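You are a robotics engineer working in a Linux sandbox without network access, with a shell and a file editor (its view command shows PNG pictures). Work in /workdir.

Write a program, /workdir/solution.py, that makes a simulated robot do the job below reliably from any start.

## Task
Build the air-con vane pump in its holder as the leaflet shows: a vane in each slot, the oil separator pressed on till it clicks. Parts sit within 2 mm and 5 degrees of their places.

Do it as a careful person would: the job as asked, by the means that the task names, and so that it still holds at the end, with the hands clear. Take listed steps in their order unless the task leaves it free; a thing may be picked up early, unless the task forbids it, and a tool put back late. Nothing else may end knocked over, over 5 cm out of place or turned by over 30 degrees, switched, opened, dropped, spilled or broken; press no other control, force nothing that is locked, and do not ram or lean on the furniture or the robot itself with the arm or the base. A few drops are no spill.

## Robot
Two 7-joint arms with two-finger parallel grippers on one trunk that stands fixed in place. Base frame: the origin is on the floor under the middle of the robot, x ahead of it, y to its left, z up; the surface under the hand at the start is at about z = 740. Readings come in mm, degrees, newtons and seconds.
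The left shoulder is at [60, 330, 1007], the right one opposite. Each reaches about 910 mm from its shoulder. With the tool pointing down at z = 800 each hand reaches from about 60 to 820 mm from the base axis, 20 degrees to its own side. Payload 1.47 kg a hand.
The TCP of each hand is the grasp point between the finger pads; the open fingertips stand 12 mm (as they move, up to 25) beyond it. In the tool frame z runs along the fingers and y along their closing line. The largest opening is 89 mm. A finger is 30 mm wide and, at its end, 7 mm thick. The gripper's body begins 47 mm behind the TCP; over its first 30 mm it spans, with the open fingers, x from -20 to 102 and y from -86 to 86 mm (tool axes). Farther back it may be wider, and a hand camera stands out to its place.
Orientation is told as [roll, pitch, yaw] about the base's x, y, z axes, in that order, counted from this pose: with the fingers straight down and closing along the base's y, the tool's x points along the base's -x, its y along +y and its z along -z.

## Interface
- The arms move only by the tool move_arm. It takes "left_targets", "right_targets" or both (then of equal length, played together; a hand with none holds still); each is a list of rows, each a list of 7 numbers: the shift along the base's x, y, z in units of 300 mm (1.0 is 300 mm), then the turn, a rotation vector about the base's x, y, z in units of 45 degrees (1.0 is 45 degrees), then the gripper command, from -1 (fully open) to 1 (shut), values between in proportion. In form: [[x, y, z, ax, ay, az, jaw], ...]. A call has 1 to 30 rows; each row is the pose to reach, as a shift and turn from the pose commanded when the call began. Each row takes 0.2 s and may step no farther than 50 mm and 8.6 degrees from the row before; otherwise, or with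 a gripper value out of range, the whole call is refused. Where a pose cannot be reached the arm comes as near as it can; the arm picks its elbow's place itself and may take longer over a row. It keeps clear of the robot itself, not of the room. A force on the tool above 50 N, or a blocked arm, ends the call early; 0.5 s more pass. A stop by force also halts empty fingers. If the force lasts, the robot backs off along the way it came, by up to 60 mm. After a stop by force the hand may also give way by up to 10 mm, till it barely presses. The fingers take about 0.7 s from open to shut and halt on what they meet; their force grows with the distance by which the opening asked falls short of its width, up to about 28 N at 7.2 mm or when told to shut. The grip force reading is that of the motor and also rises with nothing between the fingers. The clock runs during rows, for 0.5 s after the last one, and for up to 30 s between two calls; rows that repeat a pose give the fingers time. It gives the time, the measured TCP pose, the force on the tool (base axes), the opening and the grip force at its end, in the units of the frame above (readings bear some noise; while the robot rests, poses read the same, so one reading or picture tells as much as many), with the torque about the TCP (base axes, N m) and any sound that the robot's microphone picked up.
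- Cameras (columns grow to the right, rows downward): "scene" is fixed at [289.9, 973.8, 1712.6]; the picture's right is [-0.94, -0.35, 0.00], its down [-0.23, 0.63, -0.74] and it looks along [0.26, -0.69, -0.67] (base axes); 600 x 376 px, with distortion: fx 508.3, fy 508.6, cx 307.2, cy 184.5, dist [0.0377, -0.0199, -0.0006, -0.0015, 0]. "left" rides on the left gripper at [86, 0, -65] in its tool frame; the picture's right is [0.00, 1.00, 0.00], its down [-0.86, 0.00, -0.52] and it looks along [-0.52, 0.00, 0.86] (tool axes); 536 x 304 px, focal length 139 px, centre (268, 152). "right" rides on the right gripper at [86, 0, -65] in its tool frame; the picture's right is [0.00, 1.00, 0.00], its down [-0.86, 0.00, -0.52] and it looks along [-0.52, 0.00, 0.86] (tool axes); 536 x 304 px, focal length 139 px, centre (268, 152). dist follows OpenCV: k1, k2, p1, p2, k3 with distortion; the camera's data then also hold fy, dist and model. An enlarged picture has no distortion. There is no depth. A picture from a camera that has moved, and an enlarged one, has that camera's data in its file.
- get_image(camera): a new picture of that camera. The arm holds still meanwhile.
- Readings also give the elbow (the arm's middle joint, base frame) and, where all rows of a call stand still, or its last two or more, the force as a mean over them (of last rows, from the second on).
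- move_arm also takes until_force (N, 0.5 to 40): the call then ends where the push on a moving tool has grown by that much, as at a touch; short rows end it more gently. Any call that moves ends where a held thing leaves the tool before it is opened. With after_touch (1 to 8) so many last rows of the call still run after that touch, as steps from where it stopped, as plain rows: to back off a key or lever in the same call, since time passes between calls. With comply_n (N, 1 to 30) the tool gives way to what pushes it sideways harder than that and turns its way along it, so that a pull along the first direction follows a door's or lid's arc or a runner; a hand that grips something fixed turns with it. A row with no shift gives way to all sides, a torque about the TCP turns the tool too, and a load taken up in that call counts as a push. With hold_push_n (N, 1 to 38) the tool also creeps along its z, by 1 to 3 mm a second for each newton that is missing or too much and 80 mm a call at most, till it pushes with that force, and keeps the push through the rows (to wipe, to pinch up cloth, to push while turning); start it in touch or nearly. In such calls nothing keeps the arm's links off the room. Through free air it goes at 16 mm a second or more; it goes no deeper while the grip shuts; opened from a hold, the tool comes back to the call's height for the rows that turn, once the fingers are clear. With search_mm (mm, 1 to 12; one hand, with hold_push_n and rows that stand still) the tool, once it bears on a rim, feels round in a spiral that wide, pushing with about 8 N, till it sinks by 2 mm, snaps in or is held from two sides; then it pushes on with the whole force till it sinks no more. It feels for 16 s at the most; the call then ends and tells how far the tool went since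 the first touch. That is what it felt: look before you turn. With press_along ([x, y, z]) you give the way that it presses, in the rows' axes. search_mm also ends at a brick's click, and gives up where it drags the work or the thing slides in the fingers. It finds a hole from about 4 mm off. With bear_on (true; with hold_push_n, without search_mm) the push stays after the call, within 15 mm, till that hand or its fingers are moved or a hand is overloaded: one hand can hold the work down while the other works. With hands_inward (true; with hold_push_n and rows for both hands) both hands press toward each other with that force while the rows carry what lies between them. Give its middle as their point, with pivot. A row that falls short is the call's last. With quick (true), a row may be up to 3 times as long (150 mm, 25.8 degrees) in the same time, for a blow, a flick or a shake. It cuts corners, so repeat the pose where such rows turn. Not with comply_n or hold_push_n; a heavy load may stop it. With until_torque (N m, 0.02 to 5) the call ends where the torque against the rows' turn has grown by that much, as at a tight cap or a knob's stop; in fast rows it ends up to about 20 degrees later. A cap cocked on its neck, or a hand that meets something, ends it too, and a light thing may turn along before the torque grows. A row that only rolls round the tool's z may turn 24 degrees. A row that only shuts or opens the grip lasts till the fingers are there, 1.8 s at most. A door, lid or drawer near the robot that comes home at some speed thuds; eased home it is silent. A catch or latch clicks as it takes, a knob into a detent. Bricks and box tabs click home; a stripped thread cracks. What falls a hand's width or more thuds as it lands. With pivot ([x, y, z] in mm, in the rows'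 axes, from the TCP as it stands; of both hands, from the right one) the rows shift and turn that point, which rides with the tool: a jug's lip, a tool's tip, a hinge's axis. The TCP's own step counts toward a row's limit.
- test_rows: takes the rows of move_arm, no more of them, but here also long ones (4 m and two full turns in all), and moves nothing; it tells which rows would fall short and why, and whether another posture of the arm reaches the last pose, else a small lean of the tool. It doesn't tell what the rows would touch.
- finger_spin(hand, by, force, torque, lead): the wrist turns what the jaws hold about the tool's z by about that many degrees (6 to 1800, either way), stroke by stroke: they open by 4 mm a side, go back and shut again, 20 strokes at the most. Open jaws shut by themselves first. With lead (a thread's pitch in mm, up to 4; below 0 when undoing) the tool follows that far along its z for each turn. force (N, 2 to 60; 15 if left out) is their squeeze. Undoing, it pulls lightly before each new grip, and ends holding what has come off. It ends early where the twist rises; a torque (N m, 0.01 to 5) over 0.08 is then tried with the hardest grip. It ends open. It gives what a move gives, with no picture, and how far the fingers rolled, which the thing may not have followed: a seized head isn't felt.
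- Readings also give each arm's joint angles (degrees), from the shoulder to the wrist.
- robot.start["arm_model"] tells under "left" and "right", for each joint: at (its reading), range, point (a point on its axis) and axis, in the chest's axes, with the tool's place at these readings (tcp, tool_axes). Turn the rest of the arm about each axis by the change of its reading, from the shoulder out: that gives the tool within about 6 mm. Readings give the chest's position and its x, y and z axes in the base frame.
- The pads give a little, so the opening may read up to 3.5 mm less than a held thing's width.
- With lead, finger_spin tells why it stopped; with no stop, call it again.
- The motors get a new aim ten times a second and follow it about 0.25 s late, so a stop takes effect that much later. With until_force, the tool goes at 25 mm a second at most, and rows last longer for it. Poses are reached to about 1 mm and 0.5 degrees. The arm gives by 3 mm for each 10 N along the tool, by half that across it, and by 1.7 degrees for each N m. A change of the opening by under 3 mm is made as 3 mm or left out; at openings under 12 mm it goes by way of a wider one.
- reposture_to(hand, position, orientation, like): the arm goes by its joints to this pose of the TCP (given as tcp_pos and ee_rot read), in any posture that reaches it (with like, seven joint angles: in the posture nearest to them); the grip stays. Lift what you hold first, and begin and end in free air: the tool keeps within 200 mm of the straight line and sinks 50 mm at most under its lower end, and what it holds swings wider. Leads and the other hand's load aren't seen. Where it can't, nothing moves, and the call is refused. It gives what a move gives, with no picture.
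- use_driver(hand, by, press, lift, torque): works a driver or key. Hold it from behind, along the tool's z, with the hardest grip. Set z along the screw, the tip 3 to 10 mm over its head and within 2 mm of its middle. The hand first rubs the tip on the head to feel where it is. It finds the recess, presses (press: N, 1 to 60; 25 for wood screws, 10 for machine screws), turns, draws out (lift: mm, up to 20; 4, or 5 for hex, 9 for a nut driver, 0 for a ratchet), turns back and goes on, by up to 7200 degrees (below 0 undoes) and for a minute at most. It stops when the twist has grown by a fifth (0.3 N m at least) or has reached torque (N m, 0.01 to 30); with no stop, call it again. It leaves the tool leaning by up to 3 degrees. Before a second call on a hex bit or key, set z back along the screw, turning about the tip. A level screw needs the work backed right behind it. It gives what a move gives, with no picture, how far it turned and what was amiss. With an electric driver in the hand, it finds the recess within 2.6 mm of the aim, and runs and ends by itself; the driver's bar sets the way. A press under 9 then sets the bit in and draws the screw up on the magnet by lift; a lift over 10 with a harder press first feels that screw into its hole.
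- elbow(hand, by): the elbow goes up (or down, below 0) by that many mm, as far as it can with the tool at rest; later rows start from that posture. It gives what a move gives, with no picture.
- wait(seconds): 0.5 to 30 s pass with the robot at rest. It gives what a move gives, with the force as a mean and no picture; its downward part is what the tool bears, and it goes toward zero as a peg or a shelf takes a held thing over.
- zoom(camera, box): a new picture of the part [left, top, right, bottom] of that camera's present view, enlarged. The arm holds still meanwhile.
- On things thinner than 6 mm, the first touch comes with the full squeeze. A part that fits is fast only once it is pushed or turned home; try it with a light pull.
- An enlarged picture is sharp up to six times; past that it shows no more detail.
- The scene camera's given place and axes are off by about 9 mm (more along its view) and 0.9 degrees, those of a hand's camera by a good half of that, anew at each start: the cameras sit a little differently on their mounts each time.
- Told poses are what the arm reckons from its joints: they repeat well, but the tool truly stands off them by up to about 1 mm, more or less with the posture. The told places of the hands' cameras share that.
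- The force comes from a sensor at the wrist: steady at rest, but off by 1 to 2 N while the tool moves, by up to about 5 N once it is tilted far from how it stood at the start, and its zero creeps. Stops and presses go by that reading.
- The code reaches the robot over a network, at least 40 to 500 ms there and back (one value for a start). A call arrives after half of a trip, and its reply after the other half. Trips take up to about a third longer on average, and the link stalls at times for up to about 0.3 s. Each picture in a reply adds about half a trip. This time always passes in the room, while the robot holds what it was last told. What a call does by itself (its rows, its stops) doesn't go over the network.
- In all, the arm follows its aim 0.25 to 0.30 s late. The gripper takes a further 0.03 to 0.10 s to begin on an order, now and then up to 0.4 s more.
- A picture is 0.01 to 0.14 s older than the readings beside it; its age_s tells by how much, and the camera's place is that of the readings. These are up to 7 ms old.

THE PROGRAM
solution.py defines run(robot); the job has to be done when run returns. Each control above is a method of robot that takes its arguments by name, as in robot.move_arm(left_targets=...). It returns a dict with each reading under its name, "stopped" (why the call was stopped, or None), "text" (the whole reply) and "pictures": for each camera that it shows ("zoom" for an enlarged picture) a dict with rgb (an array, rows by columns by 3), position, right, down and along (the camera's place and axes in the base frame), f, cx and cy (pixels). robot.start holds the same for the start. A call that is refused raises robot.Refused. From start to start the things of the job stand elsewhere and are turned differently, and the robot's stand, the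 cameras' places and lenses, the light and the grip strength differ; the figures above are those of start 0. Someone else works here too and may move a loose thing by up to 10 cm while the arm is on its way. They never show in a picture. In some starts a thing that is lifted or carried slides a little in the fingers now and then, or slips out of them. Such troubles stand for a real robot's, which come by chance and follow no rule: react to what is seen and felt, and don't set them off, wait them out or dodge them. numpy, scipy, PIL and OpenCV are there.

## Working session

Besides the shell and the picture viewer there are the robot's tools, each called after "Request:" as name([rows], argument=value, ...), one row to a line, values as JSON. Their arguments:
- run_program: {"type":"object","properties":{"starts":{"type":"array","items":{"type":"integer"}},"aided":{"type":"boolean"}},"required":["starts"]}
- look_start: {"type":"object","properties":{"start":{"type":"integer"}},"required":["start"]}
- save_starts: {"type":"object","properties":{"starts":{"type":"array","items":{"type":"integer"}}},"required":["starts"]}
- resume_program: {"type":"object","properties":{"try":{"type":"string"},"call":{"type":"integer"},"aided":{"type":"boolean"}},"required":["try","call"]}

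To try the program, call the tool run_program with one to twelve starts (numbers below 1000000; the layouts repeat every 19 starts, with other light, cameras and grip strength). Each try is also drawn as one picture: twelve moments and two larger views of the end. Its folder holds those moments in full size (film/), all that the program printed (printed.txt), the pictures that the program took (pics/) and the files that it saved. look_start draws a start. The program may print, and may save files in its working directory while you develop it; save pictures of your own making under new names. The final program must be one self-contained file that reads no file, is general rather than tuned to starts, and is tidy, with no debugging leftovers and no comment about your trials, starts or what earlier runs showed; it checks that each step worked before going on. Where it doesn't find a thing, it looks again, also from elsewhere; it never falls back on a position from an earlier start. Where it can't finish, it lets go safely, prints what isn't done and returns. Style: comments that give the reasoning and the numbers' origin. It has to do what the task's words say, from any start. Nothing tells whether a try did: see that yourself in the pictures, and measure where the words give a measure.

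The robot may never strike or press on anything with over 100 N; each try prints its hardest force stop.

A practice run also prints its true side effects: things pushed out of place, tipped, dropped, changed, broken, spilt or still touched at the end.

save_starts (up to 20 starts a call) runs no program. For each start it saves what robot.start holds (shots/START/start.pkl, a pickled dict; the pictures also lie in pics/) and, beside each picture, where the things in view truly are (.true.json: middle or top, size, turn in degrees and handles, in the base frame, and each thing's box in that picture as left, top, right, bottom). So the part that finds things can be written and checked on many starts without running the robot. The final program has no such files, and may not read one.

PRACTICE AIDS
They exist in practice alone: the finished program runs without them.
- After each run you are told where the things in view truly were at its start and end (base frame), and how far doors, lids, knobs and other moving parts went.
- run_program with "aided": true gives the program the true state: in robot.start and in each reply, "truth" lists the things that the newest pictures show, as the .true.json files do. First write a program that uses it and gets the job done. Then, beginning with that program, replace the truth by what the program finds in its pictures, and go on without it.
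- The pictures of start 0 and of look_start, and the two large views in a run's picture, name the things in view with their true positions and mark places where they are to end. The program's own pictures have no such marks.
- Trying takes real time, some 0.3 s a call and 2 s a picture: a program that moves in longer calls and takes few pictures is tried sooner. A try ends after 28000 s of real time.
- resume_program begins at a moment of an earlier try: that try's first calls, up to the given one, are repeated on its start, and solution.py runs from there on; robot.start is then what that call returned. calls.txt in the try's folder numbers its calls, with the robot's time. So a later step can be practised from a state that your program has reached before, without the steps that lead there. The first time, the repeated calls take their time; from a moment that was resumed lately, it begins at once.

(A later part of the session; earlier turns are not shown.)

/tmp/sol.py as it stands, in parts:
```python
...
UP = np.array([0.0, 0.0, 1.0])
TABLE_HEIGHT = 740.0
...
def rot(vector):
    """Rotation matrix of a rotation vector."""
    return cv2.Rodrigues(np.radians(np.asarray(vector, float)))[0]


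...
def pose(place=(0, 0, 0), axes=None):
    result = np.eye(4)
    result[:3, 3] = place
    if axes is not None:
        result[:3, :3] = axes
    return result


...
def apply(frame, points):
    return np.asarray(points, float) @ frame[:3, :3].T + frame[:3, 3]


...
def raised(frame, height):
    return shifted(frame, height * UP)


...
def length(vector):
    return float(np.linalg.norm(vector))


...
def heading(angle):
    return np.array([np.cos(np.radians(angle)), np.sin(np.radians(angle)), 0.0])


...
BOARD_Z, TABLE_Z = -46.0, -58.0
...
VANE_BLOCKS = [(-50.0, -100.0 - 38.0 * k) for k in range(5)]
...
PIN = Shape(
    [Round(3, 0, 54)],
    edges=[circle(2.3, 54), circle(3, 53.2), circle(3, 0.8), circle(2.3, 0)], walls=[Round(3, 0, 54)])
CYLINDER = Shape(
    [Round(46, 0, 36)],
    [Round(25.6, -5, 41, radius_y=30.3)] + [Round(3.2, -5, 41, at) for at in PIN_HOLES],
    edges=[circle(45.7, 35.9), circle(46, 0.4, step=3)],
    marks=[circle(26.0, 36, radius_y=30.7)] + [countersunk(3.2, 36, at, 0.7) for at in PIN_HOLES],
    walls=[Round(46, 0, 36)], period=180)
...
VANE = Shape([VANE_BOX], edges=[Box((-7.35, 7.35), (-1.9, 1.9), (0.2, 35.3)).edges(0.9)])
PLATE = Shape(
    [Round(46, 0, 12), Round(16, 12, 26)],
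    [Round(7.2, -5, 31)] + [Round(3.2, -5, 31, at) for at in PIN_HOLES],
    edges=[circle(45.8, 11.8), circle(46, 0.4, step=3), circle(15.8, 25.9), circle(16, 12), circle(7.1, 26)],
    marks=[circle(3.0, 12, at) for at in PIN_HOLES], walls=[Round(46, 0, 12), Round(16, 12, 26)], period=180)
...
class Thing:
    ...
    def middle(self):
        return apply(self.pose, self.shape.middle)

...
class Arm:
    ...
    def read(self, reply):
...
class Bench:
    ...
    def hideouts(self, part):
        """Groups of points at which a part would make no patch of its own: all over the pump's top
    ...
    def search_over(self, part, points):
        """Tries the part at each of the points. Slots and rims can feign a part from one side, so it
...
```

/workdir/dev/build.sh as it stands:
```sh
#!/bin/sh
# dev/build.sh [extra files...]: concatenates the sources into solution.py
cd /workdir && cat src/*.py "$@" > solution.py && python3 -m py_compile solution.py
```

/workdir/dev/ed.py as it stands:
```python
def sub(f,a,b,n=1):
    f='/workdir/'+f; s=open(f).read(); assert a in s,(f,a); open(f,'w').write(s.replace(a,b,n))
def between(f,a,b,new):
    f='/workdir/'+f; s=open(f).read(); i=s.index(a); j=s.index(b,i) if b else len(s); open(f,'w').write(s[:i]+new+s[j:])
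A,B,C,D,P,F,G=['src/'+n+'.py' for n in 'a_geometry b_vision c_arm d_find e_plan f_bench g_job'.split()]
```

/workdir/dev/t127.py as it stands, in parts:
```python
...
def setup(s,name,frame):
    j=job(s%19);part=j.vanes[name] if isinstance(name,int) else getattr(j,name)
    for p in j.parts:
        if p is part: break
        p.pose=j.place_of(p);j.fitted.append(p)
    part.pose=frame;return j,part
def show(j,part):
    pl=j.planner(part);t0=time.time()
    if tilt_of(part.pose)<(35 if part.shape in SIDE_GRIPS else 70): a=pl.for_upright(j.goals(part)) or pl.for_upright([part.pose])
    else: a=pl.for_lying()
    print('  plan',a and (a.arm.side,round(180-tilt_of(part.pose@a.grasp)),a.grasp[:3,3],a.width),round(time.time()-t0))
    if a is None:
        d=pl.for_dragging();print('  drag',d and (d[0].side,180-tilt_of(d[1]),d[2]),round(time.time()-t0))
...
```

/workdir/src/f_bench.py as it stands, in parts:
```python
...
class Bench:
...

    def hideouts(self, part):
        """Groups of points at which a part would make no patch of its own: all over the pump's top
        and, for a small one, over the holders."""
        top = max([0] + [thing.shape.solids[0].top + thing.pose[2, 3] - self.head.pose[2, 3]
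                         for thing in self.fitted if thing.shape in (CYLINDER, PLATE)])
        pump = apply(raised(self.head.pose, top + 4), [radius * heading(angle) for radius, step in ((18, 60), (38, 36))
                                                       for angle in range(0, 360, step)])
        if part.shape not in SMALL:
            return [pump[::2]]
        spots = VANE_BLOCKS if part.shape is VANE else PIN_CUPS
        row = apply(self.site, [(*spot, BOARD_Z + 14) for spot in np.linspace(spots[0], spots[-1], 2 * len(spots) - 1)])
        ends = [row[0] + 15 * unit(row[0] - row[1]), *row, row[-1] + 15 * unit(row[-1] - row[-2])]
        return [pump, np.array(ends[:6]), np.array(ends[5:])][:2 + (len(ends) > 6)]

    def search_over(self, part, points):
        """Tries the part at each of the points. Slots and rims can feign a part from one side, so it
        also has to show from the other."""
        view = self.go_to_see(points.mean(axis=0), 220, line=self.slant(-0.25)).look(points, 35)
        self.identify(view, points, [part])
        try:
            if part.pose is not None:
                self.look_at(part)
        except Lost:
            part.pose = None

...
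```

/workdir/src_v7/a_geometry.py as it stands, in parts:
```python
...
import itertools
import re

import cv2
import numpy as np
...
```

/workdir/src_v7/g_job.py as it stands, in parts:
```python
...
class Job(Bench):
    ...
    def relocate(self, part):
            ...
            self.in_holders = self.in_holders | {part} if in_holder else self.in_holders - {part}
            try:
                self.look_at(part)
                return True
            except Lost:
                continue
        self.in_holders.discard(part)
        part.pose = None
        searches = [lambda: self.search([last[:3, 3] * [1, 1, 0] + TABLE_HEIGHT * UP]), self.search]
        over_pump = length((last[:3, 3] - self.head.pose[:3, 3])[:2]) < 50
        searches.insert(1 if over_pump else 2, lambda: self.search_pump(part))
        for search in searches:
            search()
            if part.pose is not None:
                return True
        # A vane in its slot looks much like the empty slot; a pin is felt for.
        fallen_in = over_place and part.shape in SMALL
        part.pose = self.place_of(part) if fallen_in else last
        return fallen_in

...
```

```bash
cd /workdir && cat src/e_plan.py src/c_arm.py
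```

```text
# ------------------------------------------------------------------------------------------------
# Choosing a hand and a grasp
# ------------------------------------------------------------------------------------------------

# Width between the pads, and the stretch of the part's height that stays free in its place: the
# top of a pin or vane, the cylinder's wall (it is wider than the jaws), the rotor's stub, the
# plate's hub and the separator's body.
GRIPS = {PIN: (6, 37, 53), CYLINDER: (22, 13, 36), ROTOR: (14, 79, 93), VANE: (4, 24, 35.5),
         PLATE: (32, 13.7, 26), SEPARATOR: (40, 4, 25)}
# A part that lies on its side or head is taken across, and passed to the other hand: the width,
# the stretch that is so wide, and places along it that leave one of the GRIPS free.
SIDE_GRIPS = {PIN: [(6, 1, 53, (14, 40, 4, 50))], VANE: [(15, 1, 34.5, (3, 32.5, -4, 39.5))],
              ROTOR: [(50, 40, 76, (57,)), (14, 1, 40, (22, 14))], SEPARATOR: [(40, 0, 25, (12,))]}
PAD_HALF_WIDTH, PAD_LENGTH = 15.0, 36.0
HOVER = 55.0


class Plan:
    """A hand, its pose in the part's frame and the width that it holds. If the part can go to its
    place like that: its goal there, and how far above the goal it is let go."""

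    def __init__(self, arm, grasp, width, goal=None, early=0):
        self.arm, self.grasp, self.width, self.goal, self.early = arm, grasp, width, goal, early


def opening(width):
    """The opening with which the fingers pass a part of that width."""
    return min(width + (14 if width < 25 else 18), WIDEST)


def way_out(tool):
    """The steepest way up that runs along the pads."""
    return unit(UP - tool[2, 1] * tool[:3, 1])


def holds(shape):
    """Ways to lay the pads on the part, cheapest first: (cost, tilt, place of the fingertips).
    The tool may tilt about the closing line, which lengthens the arm's reach."""
    _, low, high = GRIPS[shape]
    across = np.linspace(-7, 7, 8) if shape is VANE else [0.0]
    face = np.array([(x, z) for x in across for z in np.linspace(low, high, 16)])
    found = []
    for tilt in (0, 8, 16, 24, 32, 40, 48, 56) if shape is not CYLINDER else (0, 8, 16):
        sine, cosine = np.sin(np.radians(tilt)), np.cos(np.radians(tilt))
        for aside in np.arange(-15, 12.1, 1.5) if shape is not CYLINDER else [0.0]:
            # A tilted tool's lowest edge is less sure of its height.
            tip = np.array([aside, low + PAD_HALF_WIDTH * sine + 0.04 * tilt * (shape is ROTOR)])
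            sideways, back = (face - tip) @ [cosine, -sine], (face - tip) @ [sine, cosine]
            inside = np.minimum(PAD_HALF_WIDTH - np.abs(sideways), 4 * np.minimum(back + 0.5, PAD_LENGTH - back))
            contact = np.clip(inside / 5, 0, 1).mean()
            if contact > 0.45:
                cost = tilt + 30 * (1 - contact) + 0.2 * abs(sideways.mean())
                found += [(cost, sign * tilt, sign * tip[0], tip[1]) for sign in ((1, -1) if tilt else (1,))]
    return sorted(found)


def grasps(shape, tilt, aside, height):
    """All round the part: the tool's pose in the part's frame, and the width it will hold."""
    width, axes = GRIPS[shape][0], rot([0, tilt, 0]) @ FINGERS_DOWN
    for angle in range(0, 360, 180 if shape is VANE else 15):
        tips = [np.array([aside, 0, height])]
        if shape is CYLINDER:
            # The inner pad lies in the oval bore as a chord, with both of its edges on the wall.
            radii, along, out = np.array([25.6, 30.3]), heading(angle)[:2], heading(angle + 90)[:2]
            chord = radii ** 2 * out / length(radii * out) * np.sqrt(1 - (PAD_HALF_WIDTH * length(along / radii)) ** 2)
            width = 46 - chord @ out
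            tips = [np.array([side * chord @ along, side * (46 - width / 2), height]) for side in (1, -1)]
        for tip in tips:
            yield spun(angle) @ pose(tip - axes[:, 2] * fingertip(width), axes), width


def side_grasps(part):
    """Ways to take a lying part from above: (cost, tool pose at its deepest, width, points that the
    pads may touch). Last come a pin's or vane's ends, which serve only to lay it down elsewhere."""
    shape, axes = part.shape, part.pose[:3, :3]
    level = across = unit(np.cross(axes[:, 2], UP))
    families = []
    for width, low, high, places in SIDE_GRIPS[shape]:
        if shape is VANE:
            across, width = (axes[:, 0], width) if abs(axes[2, 0]) < 0.7 else (axes[:, 1], 4)
        line = apply(part.pose, np.outer(np.arange(low, high), UP))
        # The rotor is heavy, so it matters more how far from its middle it is held.
        families += [((0.3 + (shape is ROTOR)) * abs(place - shape.middle[2]), apply(part.pose, place * UP), across, width, line)
                     for place in places]
    if shape in SMALL:
        line = part.middle() + np.outer(np.linspace(-2.5, 2.5, 12), level)
        families += [(70, part.middle() + aside * level, axes[:, 2], 2 * shape.middle[2], line) for aside in (0, 12, -12)]
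    # The tool may tilt about its closing line, and roll round a thick part as far as the ground lets it.
    tilts, rolls = (0, 10, -10, 20, -20, 32, -32), [0] if shape in SMALL else (0, 12, -12, 22, -22, 33, -33, 45, -45)
    for (cost, point, closing, width, line), side, tilt, roll in itertools.product(families, (1, -1), tilts, rolls):
        x = unit(np.cross(side * closing, -UP))
        tool = np.c_[x, side * closing, np.cross(x, side * closing)] @ rot([roll, 0, 0]) @ rot([0, tilt, 0])
        # The other hand comes over the free end, so body and camera should lean away from it.
        free_end = -axes[:, 2] if shape in SMALL and (point - part.middle()) @ axes[:, 2] > 0 else axes[:, 2]
        crowding = max((0.12 * tool[:, 0] - tool[:, 2]) @ free_end, 0)
        yield cost + abs(tilt) + abs(roll) + 160 * crowding, pose(point + (10 - fingertip(width)) * tool[:, 2], tool), width, line


class Planner:
    """Plans for one part. Tilt, poor contact, a strained arm, much turning and close neighbours
    all cost. `level` is the height of travel; `failed` lists hands and tool poses that have led nowhere."""

    def __init__(self, arms, part, things, level, failed):
        self.arms, self.part, self.level, self.failed = arms, part, level, failed
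        self.others = [thing for thing in things if thing is not part]
        self.strains, self.rooms = {}, {}

    def strain(self, arm, tool, frame):
        """The cost of reaching this pose and the travel height over it, and the wrist's turn there."""
        key = arm.side, np.round(tool, 2).tobytes()
        if key not in self.strains:
            lowest = min(apply(frame, self.part.shape.points)[:, 2].min(), tool[2, 3] - 30)
            cost = arm.strain(tool)
            if cost < np.inf:
                cost = max(cost, arm.strain(raised(tool, max(self.level - lowest, HOVER))))
                for one, bad in self.failed:
                    if one is arm and length(bad[:3, 3] - tool[:3, 3]) < 60:
                        cost += 8 + 25 * (length(difference(bad, tool)[3:]) < 25)
            self.strains[key] = cost, arm.wrist_turn(tool) if cost < np.inf else 0
        return self.strains[key]

    def room(self, tool, width):
        key = np.round(tool, 2).tobytes()
        if key not in self.rooms:
            self.rooms[key] = min(clearance(gripper(tool, gap), self.others, 10) for gap in (width, opening(width)))
        return self.rooms[key]

    def put_costs(self, arm, grasp, goals, turn):
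        for goal in goals:
            cost, put_turn = self.strain(arm, goal @ grasp, goal)
            if cost < np.inf:
                yield cost + 0.03 * abs(put_turn - turn), goal

    def release(self, grasp, width, goal, margin):
        """(cost, how early to let go). A vane slides the last of its way alone, as the fingers
        can't follow it past the rotor's stub."""
        options = [(np.inf, 0)]
        for early in np.arange(14, 31, 2) if self.part.shape is VANE else [0]:
            room = self.room(raised(goal @ grasp, early), width)
            if room > margin:
                options.append((0.7 * early + 3 * max(4 - room, 0) + 3 * max(early - 24, 0), early))
        return min(options)

    def for_held(self, arm, grasp, width, goals, turn, margin):
        """(cost, plan) that brings a part which is held like this to one of the goals."""
        least, best = np.inf, None
        for cost, goal in sorted(self.put_costs(arm, grasp, goals, turn), key=lambda option: option[0]):
            if cost < least:
                extra, early = self.release(grasp, width, goal, margin)
                if cost + extra < least:
                    least, best = cost + extra, Plan(arm, grasp, width, goal, early)
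        return least, best

    def for_upright(self, goals):
        """The cheapest plan that takes the part straight to one of the goals, or None."""
        part, best, least = self.part, None, np.inf
        for hold_cost, *hold in holds(part.shape):
            if hold_cost > least:
                break
            options = []
            for (grasp, width), arm in itertools.product(list(grasps(part.shape, *hold)), self.arms):
                pick_cost, turn = self.strain(arm, part.pose @ grasp, part.pose)
                if pick_cost < np.inf:
                    pick_cost += hold_cost + 3 * arm.parked + 0.01 * abs(turn - arm.joints[6] - 180)
                    options += [(pick_cost + cost, arm, grasp, width, goal)
                                for cost, goal in self.put_costs(arm, grasp, goals, turn)]
            for cost, arm, grasp, width, goal in sorted(options, key=lambda option: option[0]):
                if cost >= least:
                    break
                room = self.room(part.pose @ grasp, width)
                if room > 1.0:
                    extra, early = self.release(grasp, width, goal, 1.2)
                    if cost + extra + 2 * (10 - room) < least:
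                        best, least = Plan(arm, grasp, width, goal, early), cost + extra + 2 * (10 - room)
        return best

    def for_lying(self):
        """The cheapest plan that lifts a lying part, or None. The fingers go as deep as the ground
        lets them; their pads end 2 mm short of their tips."""
        part, best, least = self.part, None, np.inf
        options = [(cost + self.strain(arm, tool, part.pose)[0] + 0.01 * length(tool[:3, 3] - arm.shoulder), arm, tool, *rest)
                   for cost, tool, *rest in side_grasps(part) for arm in self.arms]
        for cost, arm, tool, width, line in sorted(options, key=lambda option: option[0]):
            if cost >= least:
                break
            for _ in range(4):
                tool = shifted(tool, max(0.4 - self.room(tool, width), 0) * way_out(tool))
            x, _, z = apply(inverse(tool), line).T
            contact = np.sum((np.abs(x) < PAD_HALF_WIDTH - 0.5) & (z < fingertip(width) - 1.4))
            # Fingers that only just pass the middle of a thick part would squeeze it out.
            contact *= part.shape in SMALL or z.min() < fingertip(width) - 5
            cost += 1.5 * max(14 - contact, 0) + 8 * max(2 - self.room(raised(tool, 3), width + 4), 0)
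            if contact > 2 and self.room(tool, width) > 0.2 and cost < least:
                best, least = Plan(arm, inverse(part.pose) @ tool, width), cost
        return best

    def ways_out(self):
        """Level shifts that the lying part is free to make, those that gain the most room first."""
        part, ways = self.part, []
        ground = part.points()[:, 2].min()
        around = [thing for thing in self.others if thing.points()[:, 2].max() > ground + 2]
        tightest = min(clearance(part, around), 0) - 0.5
        for angle in range(0, 360, 20):
            for distance in range(8, 73, 8):
                moved = Thing("", part.shape, shifted(part.pose, distance * heading(angle)))
                room = clearance(moved, around, 20)
                if room < tightest:
                    break
                # The gripper is widest from 70 mm over its tips on.
                above = min([70] + [thing.distance(moved.middle() + 70 * UP) for thing in around])
                falls = first_hits(self.others, moved.middle(), -UP)[2] < ground - 3
                ways.append((0.15 * distance - room - 0.6 * above + 15 * falls, distance * heading(angle)))
        return [shift for _, shift in sorted(ways, key=lambda way: way[0])]

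    def for_dragging(self):
        """(hand, pose with the shut fingertips on the part, shift that brings it into the open), or
        None. The tool may lean; it then touches with one level edge of its tips, best across the part."""
        part, options = self.part, []
        solid = Thing("", Shape(part.shape.solids, edges=[part.shape.plain]), part.pose)
        leans = [(0, 0, 0)] + [sign * size * axis for size in (2, 14, 28, 42) for sign in (1, -1) for axis in np.eye(3)[:2]]
        for share in (0, 0.7, -0.7):
            top = first_hits([solid], part.middle() + share * part.shape.middle[2] * part.pose[:3, 2] + 40 * UP, -UP)
            for arm, yaw, lean in itertools.product(self.arms, range(0, 360, 20), leans):
                axes = tool_axes(yaw) @ rot(lean)
                edge = -np.sign(np.round(axes[2, :2], 3)) * [PAD_HALF_WIDTH, 7]
                tool = pose(top - axes @ [*edge, fingertip(0)], axes)
                along = abs(axes[:, int(edge[0] != 0)] @ part.pose[:3, 2])
                cost = length(lean) + 8 * edge.any() + 10 * abs(share) + 10 * along
                options.append((cost + self.strain(arm, tool, part.pose)[0], arm, tool))

        def free(tool):
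            return clearance(gripper(tool, 0), self.others, 5) > 1.5

        ways = self.ways_out()[:12]
        for cost, arm, tool in sorted(options, key=lambda option: option[0]):
            if (cost < np.inf and clearance(gripper(raised(tool, 3), 0), [solid]) > 0
                    and all(free(raised(tool, height)) for height in (0, 20, 50))):
                for shift in ways:
                    if arm.strain(shifted(tool, shift)) < np.inf and all(free(shifted(tool, k / 3 * shift)) for k in (3, 2, 1)):
                        return arm, tool, shift
        return None

    def meeting(self, giver, given, taker, grasp, point):
        """(cost, the part's pose) at which two hands point at each other, each from its own side.
        The rotor is heavy enough to pivot between the taker's pads, if it leans that way."""
        apart = angle_between(given[:3, 2], grasp[:3, 2])
        tipping = np.cross(heading(-90 * giver.sign), UP)
        options = [(np.inf, None)]
        for share in (0.5, 0.35, 0.65, 0.85):
            most = max(share, 1 - share) * apart
            if not 10 < most < 88:
                continue
            wanted = [rot(lean * tipping) @ -UP for lean in (share * apart, (share - 1) * apart)]
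            axes = Rotation.align_vectors(wanted, [given[:3, 2], grasp[:3, 2]])[0].as_matrix()
            frame = pose(point - axes @ self.part.shape.middle, axes)
< truncated lines 258-300 >
...this point, or None. Where the tool has
        to tilt, its lowest edge goes 1.5 mm past the point, so that it can't slip off. The nearer
        shoulder presses harder."""
        options = []
        for arm, yaw, tilt in itertools.product(self.arms, range(0, 360, 15), (0, 8, -8, 16, -16)):
            axes = tool_axes(yaw) @ rot([0, tilt, 0])
            tool = pose(top - axes @ [-np.sign(tilt) * (PAD_HALF_WIDTH - 1.5), 0, fingertip(0)], axes)
            cost, turn = self.strain(arm, tool, self.part.pose)
            cost += abs(tilt) + 0.03 * abs(turn - arm.joints[6] - 180) + 3 * arm.parked + 0.2 * length(top - arm.shoulder)
            options.append((cost, arm, tool))
        for cost, arm, tool in sorted(options, key=lambda option: option[0]):
            if cost < np.inf and clearance(gripper(raised(tool, 3), 0), self.others) > 1.5:
                return arm, tool
        return None


# ------------------------------------------------------------------------------------------------
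# One arm
# ------------------------------------------------------------------------------------------------

FINGERS_DOWN = np.diag([-1.0, 1.0, -1.0])
# From the arm model: the links' lengths, the angle by which the forearm's axis droops under the
# line from elbow to wrist, and the wrist's place behind the TCP and beside the tool's axis.
UPPER_ARM, FOREARM, DROOP, WRIST_BACK, WRIST_ASIDE = 297.7, 351.2, 12.7, 247.0, 76.0
# The wrist's turn is counted from where the camera faces the elbow. The joint ends at 5 and 355
# degrees; near there, and with a straight wrist, the arm would swing its elbow far out.
TURN_RANGE, LEAST_BEND = (16.0, 344.0), 12.0
# The elbow's housing stands out this far from the joint's middle.
ELBOW_RADIUS = 90.0
# A hand keeps this far from where the other one waits: each camera stands out by 115 mm.
HANDS_APART = 240.0


def tool_axes(yaw, lean=(0, 0, 0)):
    return rot(lean) @ rot([0, 0, yaw]) @ FINGERS_DOWN


def lean_and_yaw(tool):
    lean = swing(-UP, tool[:3, 2])
    return lean, bearing(-(rot(-lean) @ tool[:3, 0]))


class Arm:
    def __init__(self, robot, side):
        self.robot, self.side, self.sign = robot, side, 1 if side == "left" else -1
        self.shoulder = np.array([60.0, 330.0 * self.sign, 1007.0])
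        self.model = robot.start["arm_model"][side]
        self.mount, self.cast = NOMINAL_MOUNT, np.zeros(2, np.float32)
        self.held, self.grasp, self.width = None, None, 0.0
        self.home, self.keep_out, self.parked, self.heard_click = None, None, False, False
        self.read(robot.start)
        self.aim, self.jaw = self.tool, 1 - 2 * min(self.gap / WIDEST, 1)

    def read(self, reply):
        def value(name):
            return np.array(reply[f"{self.side}_{name}"], float)

        angles = Rotation.from_euler("xyz", value("ee_rot"), degrees=True).as_matrix()
        self.tool = pose(value("tcp_pos"), angles @ FINGERS_DOWN)
        self.force, self.torque = value("force"), value("wrist_torque")
        self.gap, self.joints = float(value("finger_gap")), value("joint angles")
        self.stopped = reply["stopped"]
        self.heard_click |= bool(re.search("heard.*(snap|click)", reply["text"]))
        if self.held:
            self.held.pose = self.tool @ self.grasp

    def rest(self, seconds=0.5):
        self.read(self.robot.wait(seconds=seconds))

    # What the arm can reach

    def posture(self, tool):
        """With the elbow at its highest: how much farther the arm reaches, the wrist's turn and its bend."""
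        axes, back = tool[:3, :3], tool[:3, 3] - WRIST_BACK * tool[:3, 2] - self.shoulder
        forearm = back @ axes
        for _ in range(3):
            span = back - WRIST_ASIDE * (axes[:, :2] @ forearm[:2]) / max(length(forearm[:2]), 1e-6)
            far, level = length(span), length(span[:2])
            at_wrist = np.arccos(min((far ** 2 + FOREARM ** 2 - UPPER_ARM ** 2) / (2 * far * FOREARM), 1))
            pitch = np.arctan2(span[2], level) - at_wrist - np.radians(DROOP)
            forearm = np.array([*(span[:2] * np.cos(pitch) / level), np.sin(pitch)]) @ axes
        return UPPER_ARM + FOREARM - far, self.sign * bearing(-forearm) % 360, np.degrees(np.arccos(forearm[2]))

    def wrist_turn(self, tool):
        return self.posture(tool)[1]

    def strain(self, tool):
        """What this pose costs: nothing in the middle of the joints' ranges, endless beyond them."""
        spare, turn, bend = self.posture(tool)
        apart = min(length((tool[:3, 3] - back * tool[:3, 2] - self.keep_out)[:2]) for back in (0, WRIST_BACK))
        margin = min(spare - 8, turn - TURN_RANGE[0], TURN_RANGE[1] - turn, bend - LEAST_BEND, apart - HANDS_APART)
        if margin < 0:
            return np.inf
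        # A part seldom sits in the fingers just as planned, so the last 4 mm or degrees are dear.
        return (0.6 * max(30 - spare, 0) + 0.02 * max(150 - spare, 0) + 0.3 * max(abs(turn - 180) - 135, 0)
                + 0.8 * max(32 - bend, 0) + 5 * max(4 - margin, 0))

    def reaches(self, tool):
        return self.strain(tool) < 14

    # Moving

    def send(self, changes, **options):
        """One call of move_arm; each change is a shift and a rotation vector."""
        rows = [[*(change[:3] / 300), *(change[3:] / 45), self.jaw] for change in changes]
        self.read(self.robot.move_arm(**{f"{self.side}_targets": np.array(rows).tolist()}, **options))

    def play(self, frames, **options):
        """Goes through these tool poses; tells whether it came to the last."""
        for first in range(0, len(frames), 30):
            part = frames[first:first + 30]
            self.send([difference(frame, self.aim) for frame in part], **options)
            self.aim = part[-1]
            miss = difference(self.aim, self.tool)
            if self.stopped or length(miss[:3]) > 3 + 0.8 * length(self.force) or length(miss[3:]) > 3:
                self.aim = self.tool
                return False
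        return True

    def straight(self, goal, step=25.0, **options):
        change = difference(goal, self.aim)
        count = int(max(length(change[:3]) / step, length(change[3:]) / 6)) + 1
        return self.play([nudged(self.aim, change * (k + 1) / count) for k in range(count)], **options)

    def settle(self, goal, within=0.3):
        """Takes out what the joints' friction leaves of a move's error."""
        for _ in range(3):
            miss = difference(goal, self.tool)
            if length(miss[:3]) < within and length(miss[3:]) < 0.35:
                break
            self.aim = self.tool
            self.straight(goal)
        self.aim = goal

    def feel(self, height, force):
        """Goes straight down to that height, or till the push has grown by that force."""
        line = self.aim
        arrived = self.straight(raised(line, height - line[2, 3]), step=4, until_force=force)
        if not arrived:
            self.aim = raised(line, self.tool[2, 3] - line[2, 3])
        return arrived

    def press(self, line, done):
        """Presses down along the line through this pose, harder and harder till done() says so.

        Under a push the arm sags by about 0.9 mm for each newton, slides outward by 0.24 mm and
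        leans by 0.065 degrees. That is allowed for, and the rest is taken out between the steps.
        The tool yields to sideways forces, as the board would slide at about 20 N."""
        outward = heading(bearing(line[:3, 3] - self.shoulder))
        drift = np.r_[0.24 * outward, 0.065 * np.cross(outward, UP)]
        total, last, result = np.zeros(6), 0, False
        for force in (5, 9, 13, 17, 21, 25, 29, 33, 36, 38, 38):
            miss = difference(line, self.tool) + np.r_[0.4 * self.force, 0, 0, 0]
            step = 0.6 * miss * [1, 1, 0, 1, 1, 1] - (force - last) * drift
            self.send([step * share for share in (0.3, 0.6, 0.8, 1, 1, 1)], hold_push_n=force, press_along=[0, 0, -1])
            total, last = total + step, force
            note("press", force, difference(self.tool, line), self.force, self.stopped)
            result = done()
            if result or self.stopped:
                break
        if self.stopped:
            total, last = np.zeros(6), 0
        relief = np.r_[0.9 * last * UP, 0, 0, 0] - total
        self.send([relief * k / 5 for k in range(1, 6)] + [relief + np.r_[12 * UP, 0, 0, 0]])
        self.aim = self.tool
        return result

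    def sweep(self, start, goal):
        """Poses from start to goal that go round the gap in the last joint's range."""
        (lean_0, yaw_0), (lean_1, yaw_1) = lean_and_yaw(start), lean_and_yaw(goal)
        about = self.sign * (self.wrist_turn(goal) - 180 - self.joints[6])
        turn = about + wrapped(yaw_1 - yaw_0 - about)
        shift = goal[:3, 3] - start[:3, 3]
        # A row may go 50 mm and 8.6 degrees; the first and last two are shorter, to spare the grip.
        count = int(max(length(shift) / 42, (abs(turn) + length(lean_1 - lean_0)) / 8.2)) + 1
        paces = np.array([0.35, 0.7] + [1.0] * max(count - 2, 0) + [0.7, 0.35])
        return [pose(start[:3, 3] + shift * share, tool_axes(yaw_0 + turn * share, lean_0 + (lean_1 - lean_0) * share))
                for share in np.cumsum(paces) / paces.sum()]

    # The elbow

    def chain(self, joints):
        """By the arm model: a point on each joint's axis, the axes, and the tool's pose."""
        frame, points, axes = pose(self.robot.start["chest position"]), [], []
        for point, axis, angle in zip(self.model["point"], self.model["axis"], joints - self.model["at"]):
            points.append(apply(frame, point))
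            axes.append(frame[:3, :3] @ axis)
            turn = rot(angle * np.array(axis))
            frame = frame @ pose(point - turn @ point, turn)
        return np.array(points), np.array(axes), frame @ pose(self.model["tcp"], np.transpose(self.model["tool_axes"]))

    def foresee(self, joints, frames, partition):
        """The arm follows tool poses with the least motion of its joints, so its elbow drifts. Gives
        what that would cost from this posture on, and the elbow's least room to the partition."""
        low, high = np.array(self.model["range"]).T
        elbows, spare = [], []
        for frame in frames:
            for _ in range(2):
                points, axes, tool = self.chain(joints)
                rates = np.c_[np.radians(np.cross(axes, tool[:3, 3] - points)), axes].T
                joints = joints + np.clip(np.linalg.pinv(rates) @ difference(frame, tool), -20, 20)
            elbows.append(points[3])
            spare.append(np.minimum(joints - low, high - joints).min())
        room = partition.distance(np.array(elbows)).min() - ELBOW_RADIUS
        # All grasps are planned for an elbow in the upright plane through shoulder and wrist.
        aside = abs((points[3] - points[0]) @ heading(bearing(points[5] - points[0]) + 90))
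        # With the upper arm upright, the first and third joints can wind up against each other.
        wound = max(abs(joints[2]) - 50, 0)
        return aside + 2 * wound + 3 * max(60 - room, 0) + 8 * max(10 - min(spare), 0), room

    def elbow_swing(self, way):
        """The postures that the arm passes, 9 degrees apart, as its elbow swings with the tool at rest."""
        joints, step = self.joints, way * np.eye(7)[2]
        low, high = np.array(self.model["range"]).T
        postures = []
        while len(postures) < 64 and (joints > low + 2).all() and (joints < high - 2).all():
            postures.append(joints)
            points, axes, _ = self.chain(joints)
            # Seven joints and six ways to move the tool leave one blend that doesn't move it.
            blend = np.linalg.svd(np.c_[axes, np.cross(points, axes) / 500].T)[2][-1]
            step = 3 * blend * np.sign(blend @ step)
            joints = joints + step
        return postures[3::3]

    def ready_elbow(self, frames, partition):
        """Swings the elbow to where it is best placed for going through these poses, if that gains
        enough. It goes in stages of 27 degrees, so that the tool strays by no more than 5 mm."""
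        cost, stages = self.foresee(self.joints, frames, partition)[0], []
        least = cost - 40
        for way in (1, -1) if cost > 60 else ():
            postures = self.elbow_swing(way)
            for k, joints in enumerate(postures):
                cost = self.foresee(joints, frames, partition)[0] + k
                if cost < least:
                    least, stages = cost, postures[k % 3:k + 1:3]
        place = self.aim[:3, 3].tolist()
        angles = Rotation.from_matrix(self.aim[:3, :3] @ FINGERS_DOWN).as_euler("xyz", degrees=True).tolist()
        for joints in stages:
            try:
                self.read(self.robot.reposture_to(hand=self.side, position=place, orientation=angles, like=joints.tolist()))
            except self.robot.Refused:
                break
            self.aim = self.tool

    def cross(self, frames, partition):
        """Goes through these poses, of which the first is the present one. Where the elbow would
        come near the partition on the way, it stops halfway and swings it in once more; where it
        would still run into it, the arm stays."""
        self.ready_elbow(frames, partition)
        present, room = (self.foresee(self.joints, way, partition)[1] for way in (frames[:1], frames))
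        if room < 25 and len(frames) > 4:
            half = len(frames) // 2
            return self.cross(frames[:half + 1], partition) and self.cross(frames[half:], partition)
        return room > min(present, 0) - 10 and self.play(frames)

    # The fingers

    def open_to(self, gap):
        jaw = 1 - 2 * gap / WIDEST
        if jaw != self.jaw:
            self.jaw = jaw
            self.play([self.aim])

    def check_grip(self):
        if self.held and self.gap < self.width - 2.5:
            part, self.held = self.held, None
            raise Lost(f"the {part.name} has slipped out of the fingers")

    # Looking

    def look(self, points=None, margin=0.0, box=None):
        """An enlarged picture of these points and `margin` mm around them, or of a box of pixels."""
        self.rest()
        if box is None:
            seen = apply(inverse(self.tool @ self.mount), points)
            depth = np.maximum(seen[:, 2:], 20)
            pixels, around = PICTURE / 2 + FOCAL * seen[:, :2] / depth, FOCAL * margin / depth
            low, high = (pixels - around).min(axis=0), (pixels + around).max(axis=0)
            # Enlarged pictures gain detail up to six times.
            half = PICTURE / 2 * np.clip(((high - low) / PICTURE).max(), 1 / 6, 0.9)
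            middle = np.clip((low + high) / 2, half, PICTURE - half)
            box = [*(middle - half), *(middle + half)]
        reply = self.robot.zoom(camera=self.side, box=[float(edge) for edge in box])
        return View(reply["pictures"]["zoom"], self)
```

```bash
cd /workdir && cat > /tmp/e2.py <<'EOF'
exec(open('/workdir/dev/ed.py').read())
between(F,'    def hideouts(self, part):','    def search_over(','''    def hideouts(self, part):
        """Groups of points at which a fallen part would make no patch of its own: all over the
        pump's top and, for a vane, along each half of the row of blocks."""
        top = max([0] + [thing.shape.solids[0].top + thing.pose[2, 3] - self.head.pose[2, 3]
                         for thing in self.fitted if thing.shape in (CYLINDER, PLATE)])
        pump = apply(raised(self.head.pose, top + 4), [radius * heading(angle) for radius, step in ((18, 60), (38, 36))
                                                       for angle in range(0, 360, step)])
        if part.shape is not VANE:
            return [pump if part.shape is PIN else pump[::2]]
        row = apply(self.site, [VANE_BLOCKS[0] + (BOARD_Z + 14,)] - np.outer(range(-1, 10), [0, 19, 0]))
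        return [pump, row[:6], row[5:]]

''')
between(G,'        searches = [lambda: self.search([last','        # A vane in its slot looks','''        # First come the places under its way: where it was last thought to be, and round its holder.
        ends = [last[:3, 3]] + [frame[:3, 3] for frame, in_holder in guesses if in_holder]
        near, far = [], []
        for points in self.hideouts(part):
            beside = min(length((point - end)[:2]) for point in points for end in ends)
            (near if beside < 20 else far).append(partial(self.search_over, part, points))
        for search in (partial(self.search, [last[:3, 3] * [1, 1, 0] + TABLE_HEIGHT * UP]), *near, self.search, *far):
            search()
            if part.pose is not None:
                return True
''')
sub(A,'import re\n','import re\nfrom functools import partial\n')
EOF
python3 /tmp/e2.py && dev/build.sh && cat dev/plans.py | head -30 && cat > dev/t133.py <<'EOF'
exec(open('/workdir/dev/t127.py').read().split("if __name__=='__main__':\n    show")[0])
j,p=setup(139,1,pose([551.3,-81.9-17.7,769.5],rot([0,0,90])@rot([0,90,0])))
print(p.middle());show(j,p)
for h in j.hideouts(p): print(h)
j,p=setup(144,2,pose([597,-159.3-17.7,769.5],rot([0,0,90])@rot([0,90,0])))
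print(p.middle());show(j,p)
j,p=setup(1,0,pose([647,-10-19-17.7,769.5],rot([0,0,90])@rot([0,90,0])))
print(p.middle());show(j,p)
j,p=setup(1,3,pose([647,-10-38*3-19-17.7,769.5],rot([0,0,90])@rot([0,90,0])))
print(p.middle());show(j,p)
j,p=setup(7,4,pose([547,-160-38*3-19-17.7,769.5],rot([0,0,90])@rot([0,90,0])))
print(p.middle());show(j,p)
EOF
python3 dev/t133.py
```

```text
exec(open('/workdir/dev/off.py').read())
import time
class R:
    def __init__(s,n):
        s.start=pickle.load(open(f'/workdir/shots/{n}/start.pkl','rb'))
N={'oval-bore cylinder':'cylinder','slotted rotor':'rotor','compressor rear plate':'plate','oil separator':'separator'}
def job(s):
    j=Job(R(s)); j.head.pose=pose([*head_of(s),798]); j.set_site(j.head.pose); T=truth(s)
    for parts, shape, spots, turn in ((j.pins, CUP, PIN_CUPS, 0), (j.vanes, BLOCK, VANE_BLOCKS, 90)):
        for part, spot in zip(parts, spots):
            part.pose = j.site @ pose([*spot, BOARD_Z]) @ spun(turn)
            j.holders[part] = Thing("holder", shape, part.pose)
    j.fixtures = [*j.holders.values(), Thing("stand", STAND, j.site @ pose([*SPARE_STAND, BOARD_Z]))]
    for n,a in N.items():
        if n not in T: continue
        t=T[n];p=getattr(j,a);c=np.array(t['centre'],float)
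        z=first_hits(j.room[1:],c+30*UP,-UP)[2]
        p.pose=pose([c[0],c[1],z],rot([0,0,t.get('turn_deg',t.get('yaw',0))+90]))
    for a in j.arms: a.tool=a.home;a.parked=True
    return j
if __name__=='__main__':
  print(truth(0)['slotted rotor'].keys())
  for s in map(int,sys.argv[1:]):
    j=job(s);out=[];t0=time.time()
    for p in j.parts:
        if p.pose is None: out.append('?'); p.pose=j.place_of(p); j.fitted.append(p); continue
        pl=j.planner(p).for_upright(j.goals(p))
        out.append('NONE' if pl is None else f"{pl.arm.side[0]}{180-tilt_of(pl.grasp):.0f}"+(f"e{pl.early}" if pl.early else '')+f"b{min(pl.arm.posture(f@pl.grasp)[2] for f in (p.pose,pl.goal)):.0f}")
        p.pose=j.place_of(p); j.fitted.append(p)
    print(s,*out,f'{time.time()-t0:.0f}s')
[551.3  -81.85 769.5 ]
  plan ('right', 0, array([-18.1,   0. ,  39.5]), 4) 0
[[615.    90.   838.  ]
 [606.   105.59 838.  ]
 [588.   105.59 838.  ]
 [579.    90.   838.  ]
 [588.    74.41 838.  ]
 [606.    74.41 838.  ]
 [635.    90.   838.  ]
 [627.74 112.34 838.  ]
 [608.74 126.14 838.  ]
 [585.26 126.14 838.  ]
 [566.26 112.34 838.  ]
 [559.    90.   838.  ]
 [566.26  67.66 838.  ]
 [585.26  53.86 838.  ]
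 [608.74  53.86 838.  ]
 [627.74  67.66 838.  ]]
[[547.   9. 766.]
 [547. -10. 766.]
 [547. -29. 766.]
 [547. -48. 766.]
 [547. -67. 766.]
 [547. -86. 766.]]
[[ 547.  -86.  766.]
 [ 547. -105.  766.]
 [ 547. -124.  766.]
 [ 547. -143.  766.]
 [ 547. -162.  766.]
 [ 547. -181.  766.]]
[ 597.   -159.25  769.5 ]
  plan ('right', 0, array([-17.65,   0.  ,  32.5 ]), 4) 0
[647.   -28.95 769.5 ]
  plan ('right', 0, array([-19.9,   0. ,  32.5]), 4) 0
[ 647.   -142.95  769.5 ]
  plan ('right', 0, array([-17.65,   0.  ,  32.5 ]), 4) 0
[ 547.   -292.95  769.5 ]
  plan ('right', 0, array([-17.65,   0.  ,   3.  ]), 4) 0
```

```bash
cd /workdir && dev/build.sh dev/dbg.py dev/stress2.py
```

```text
(no output)
```

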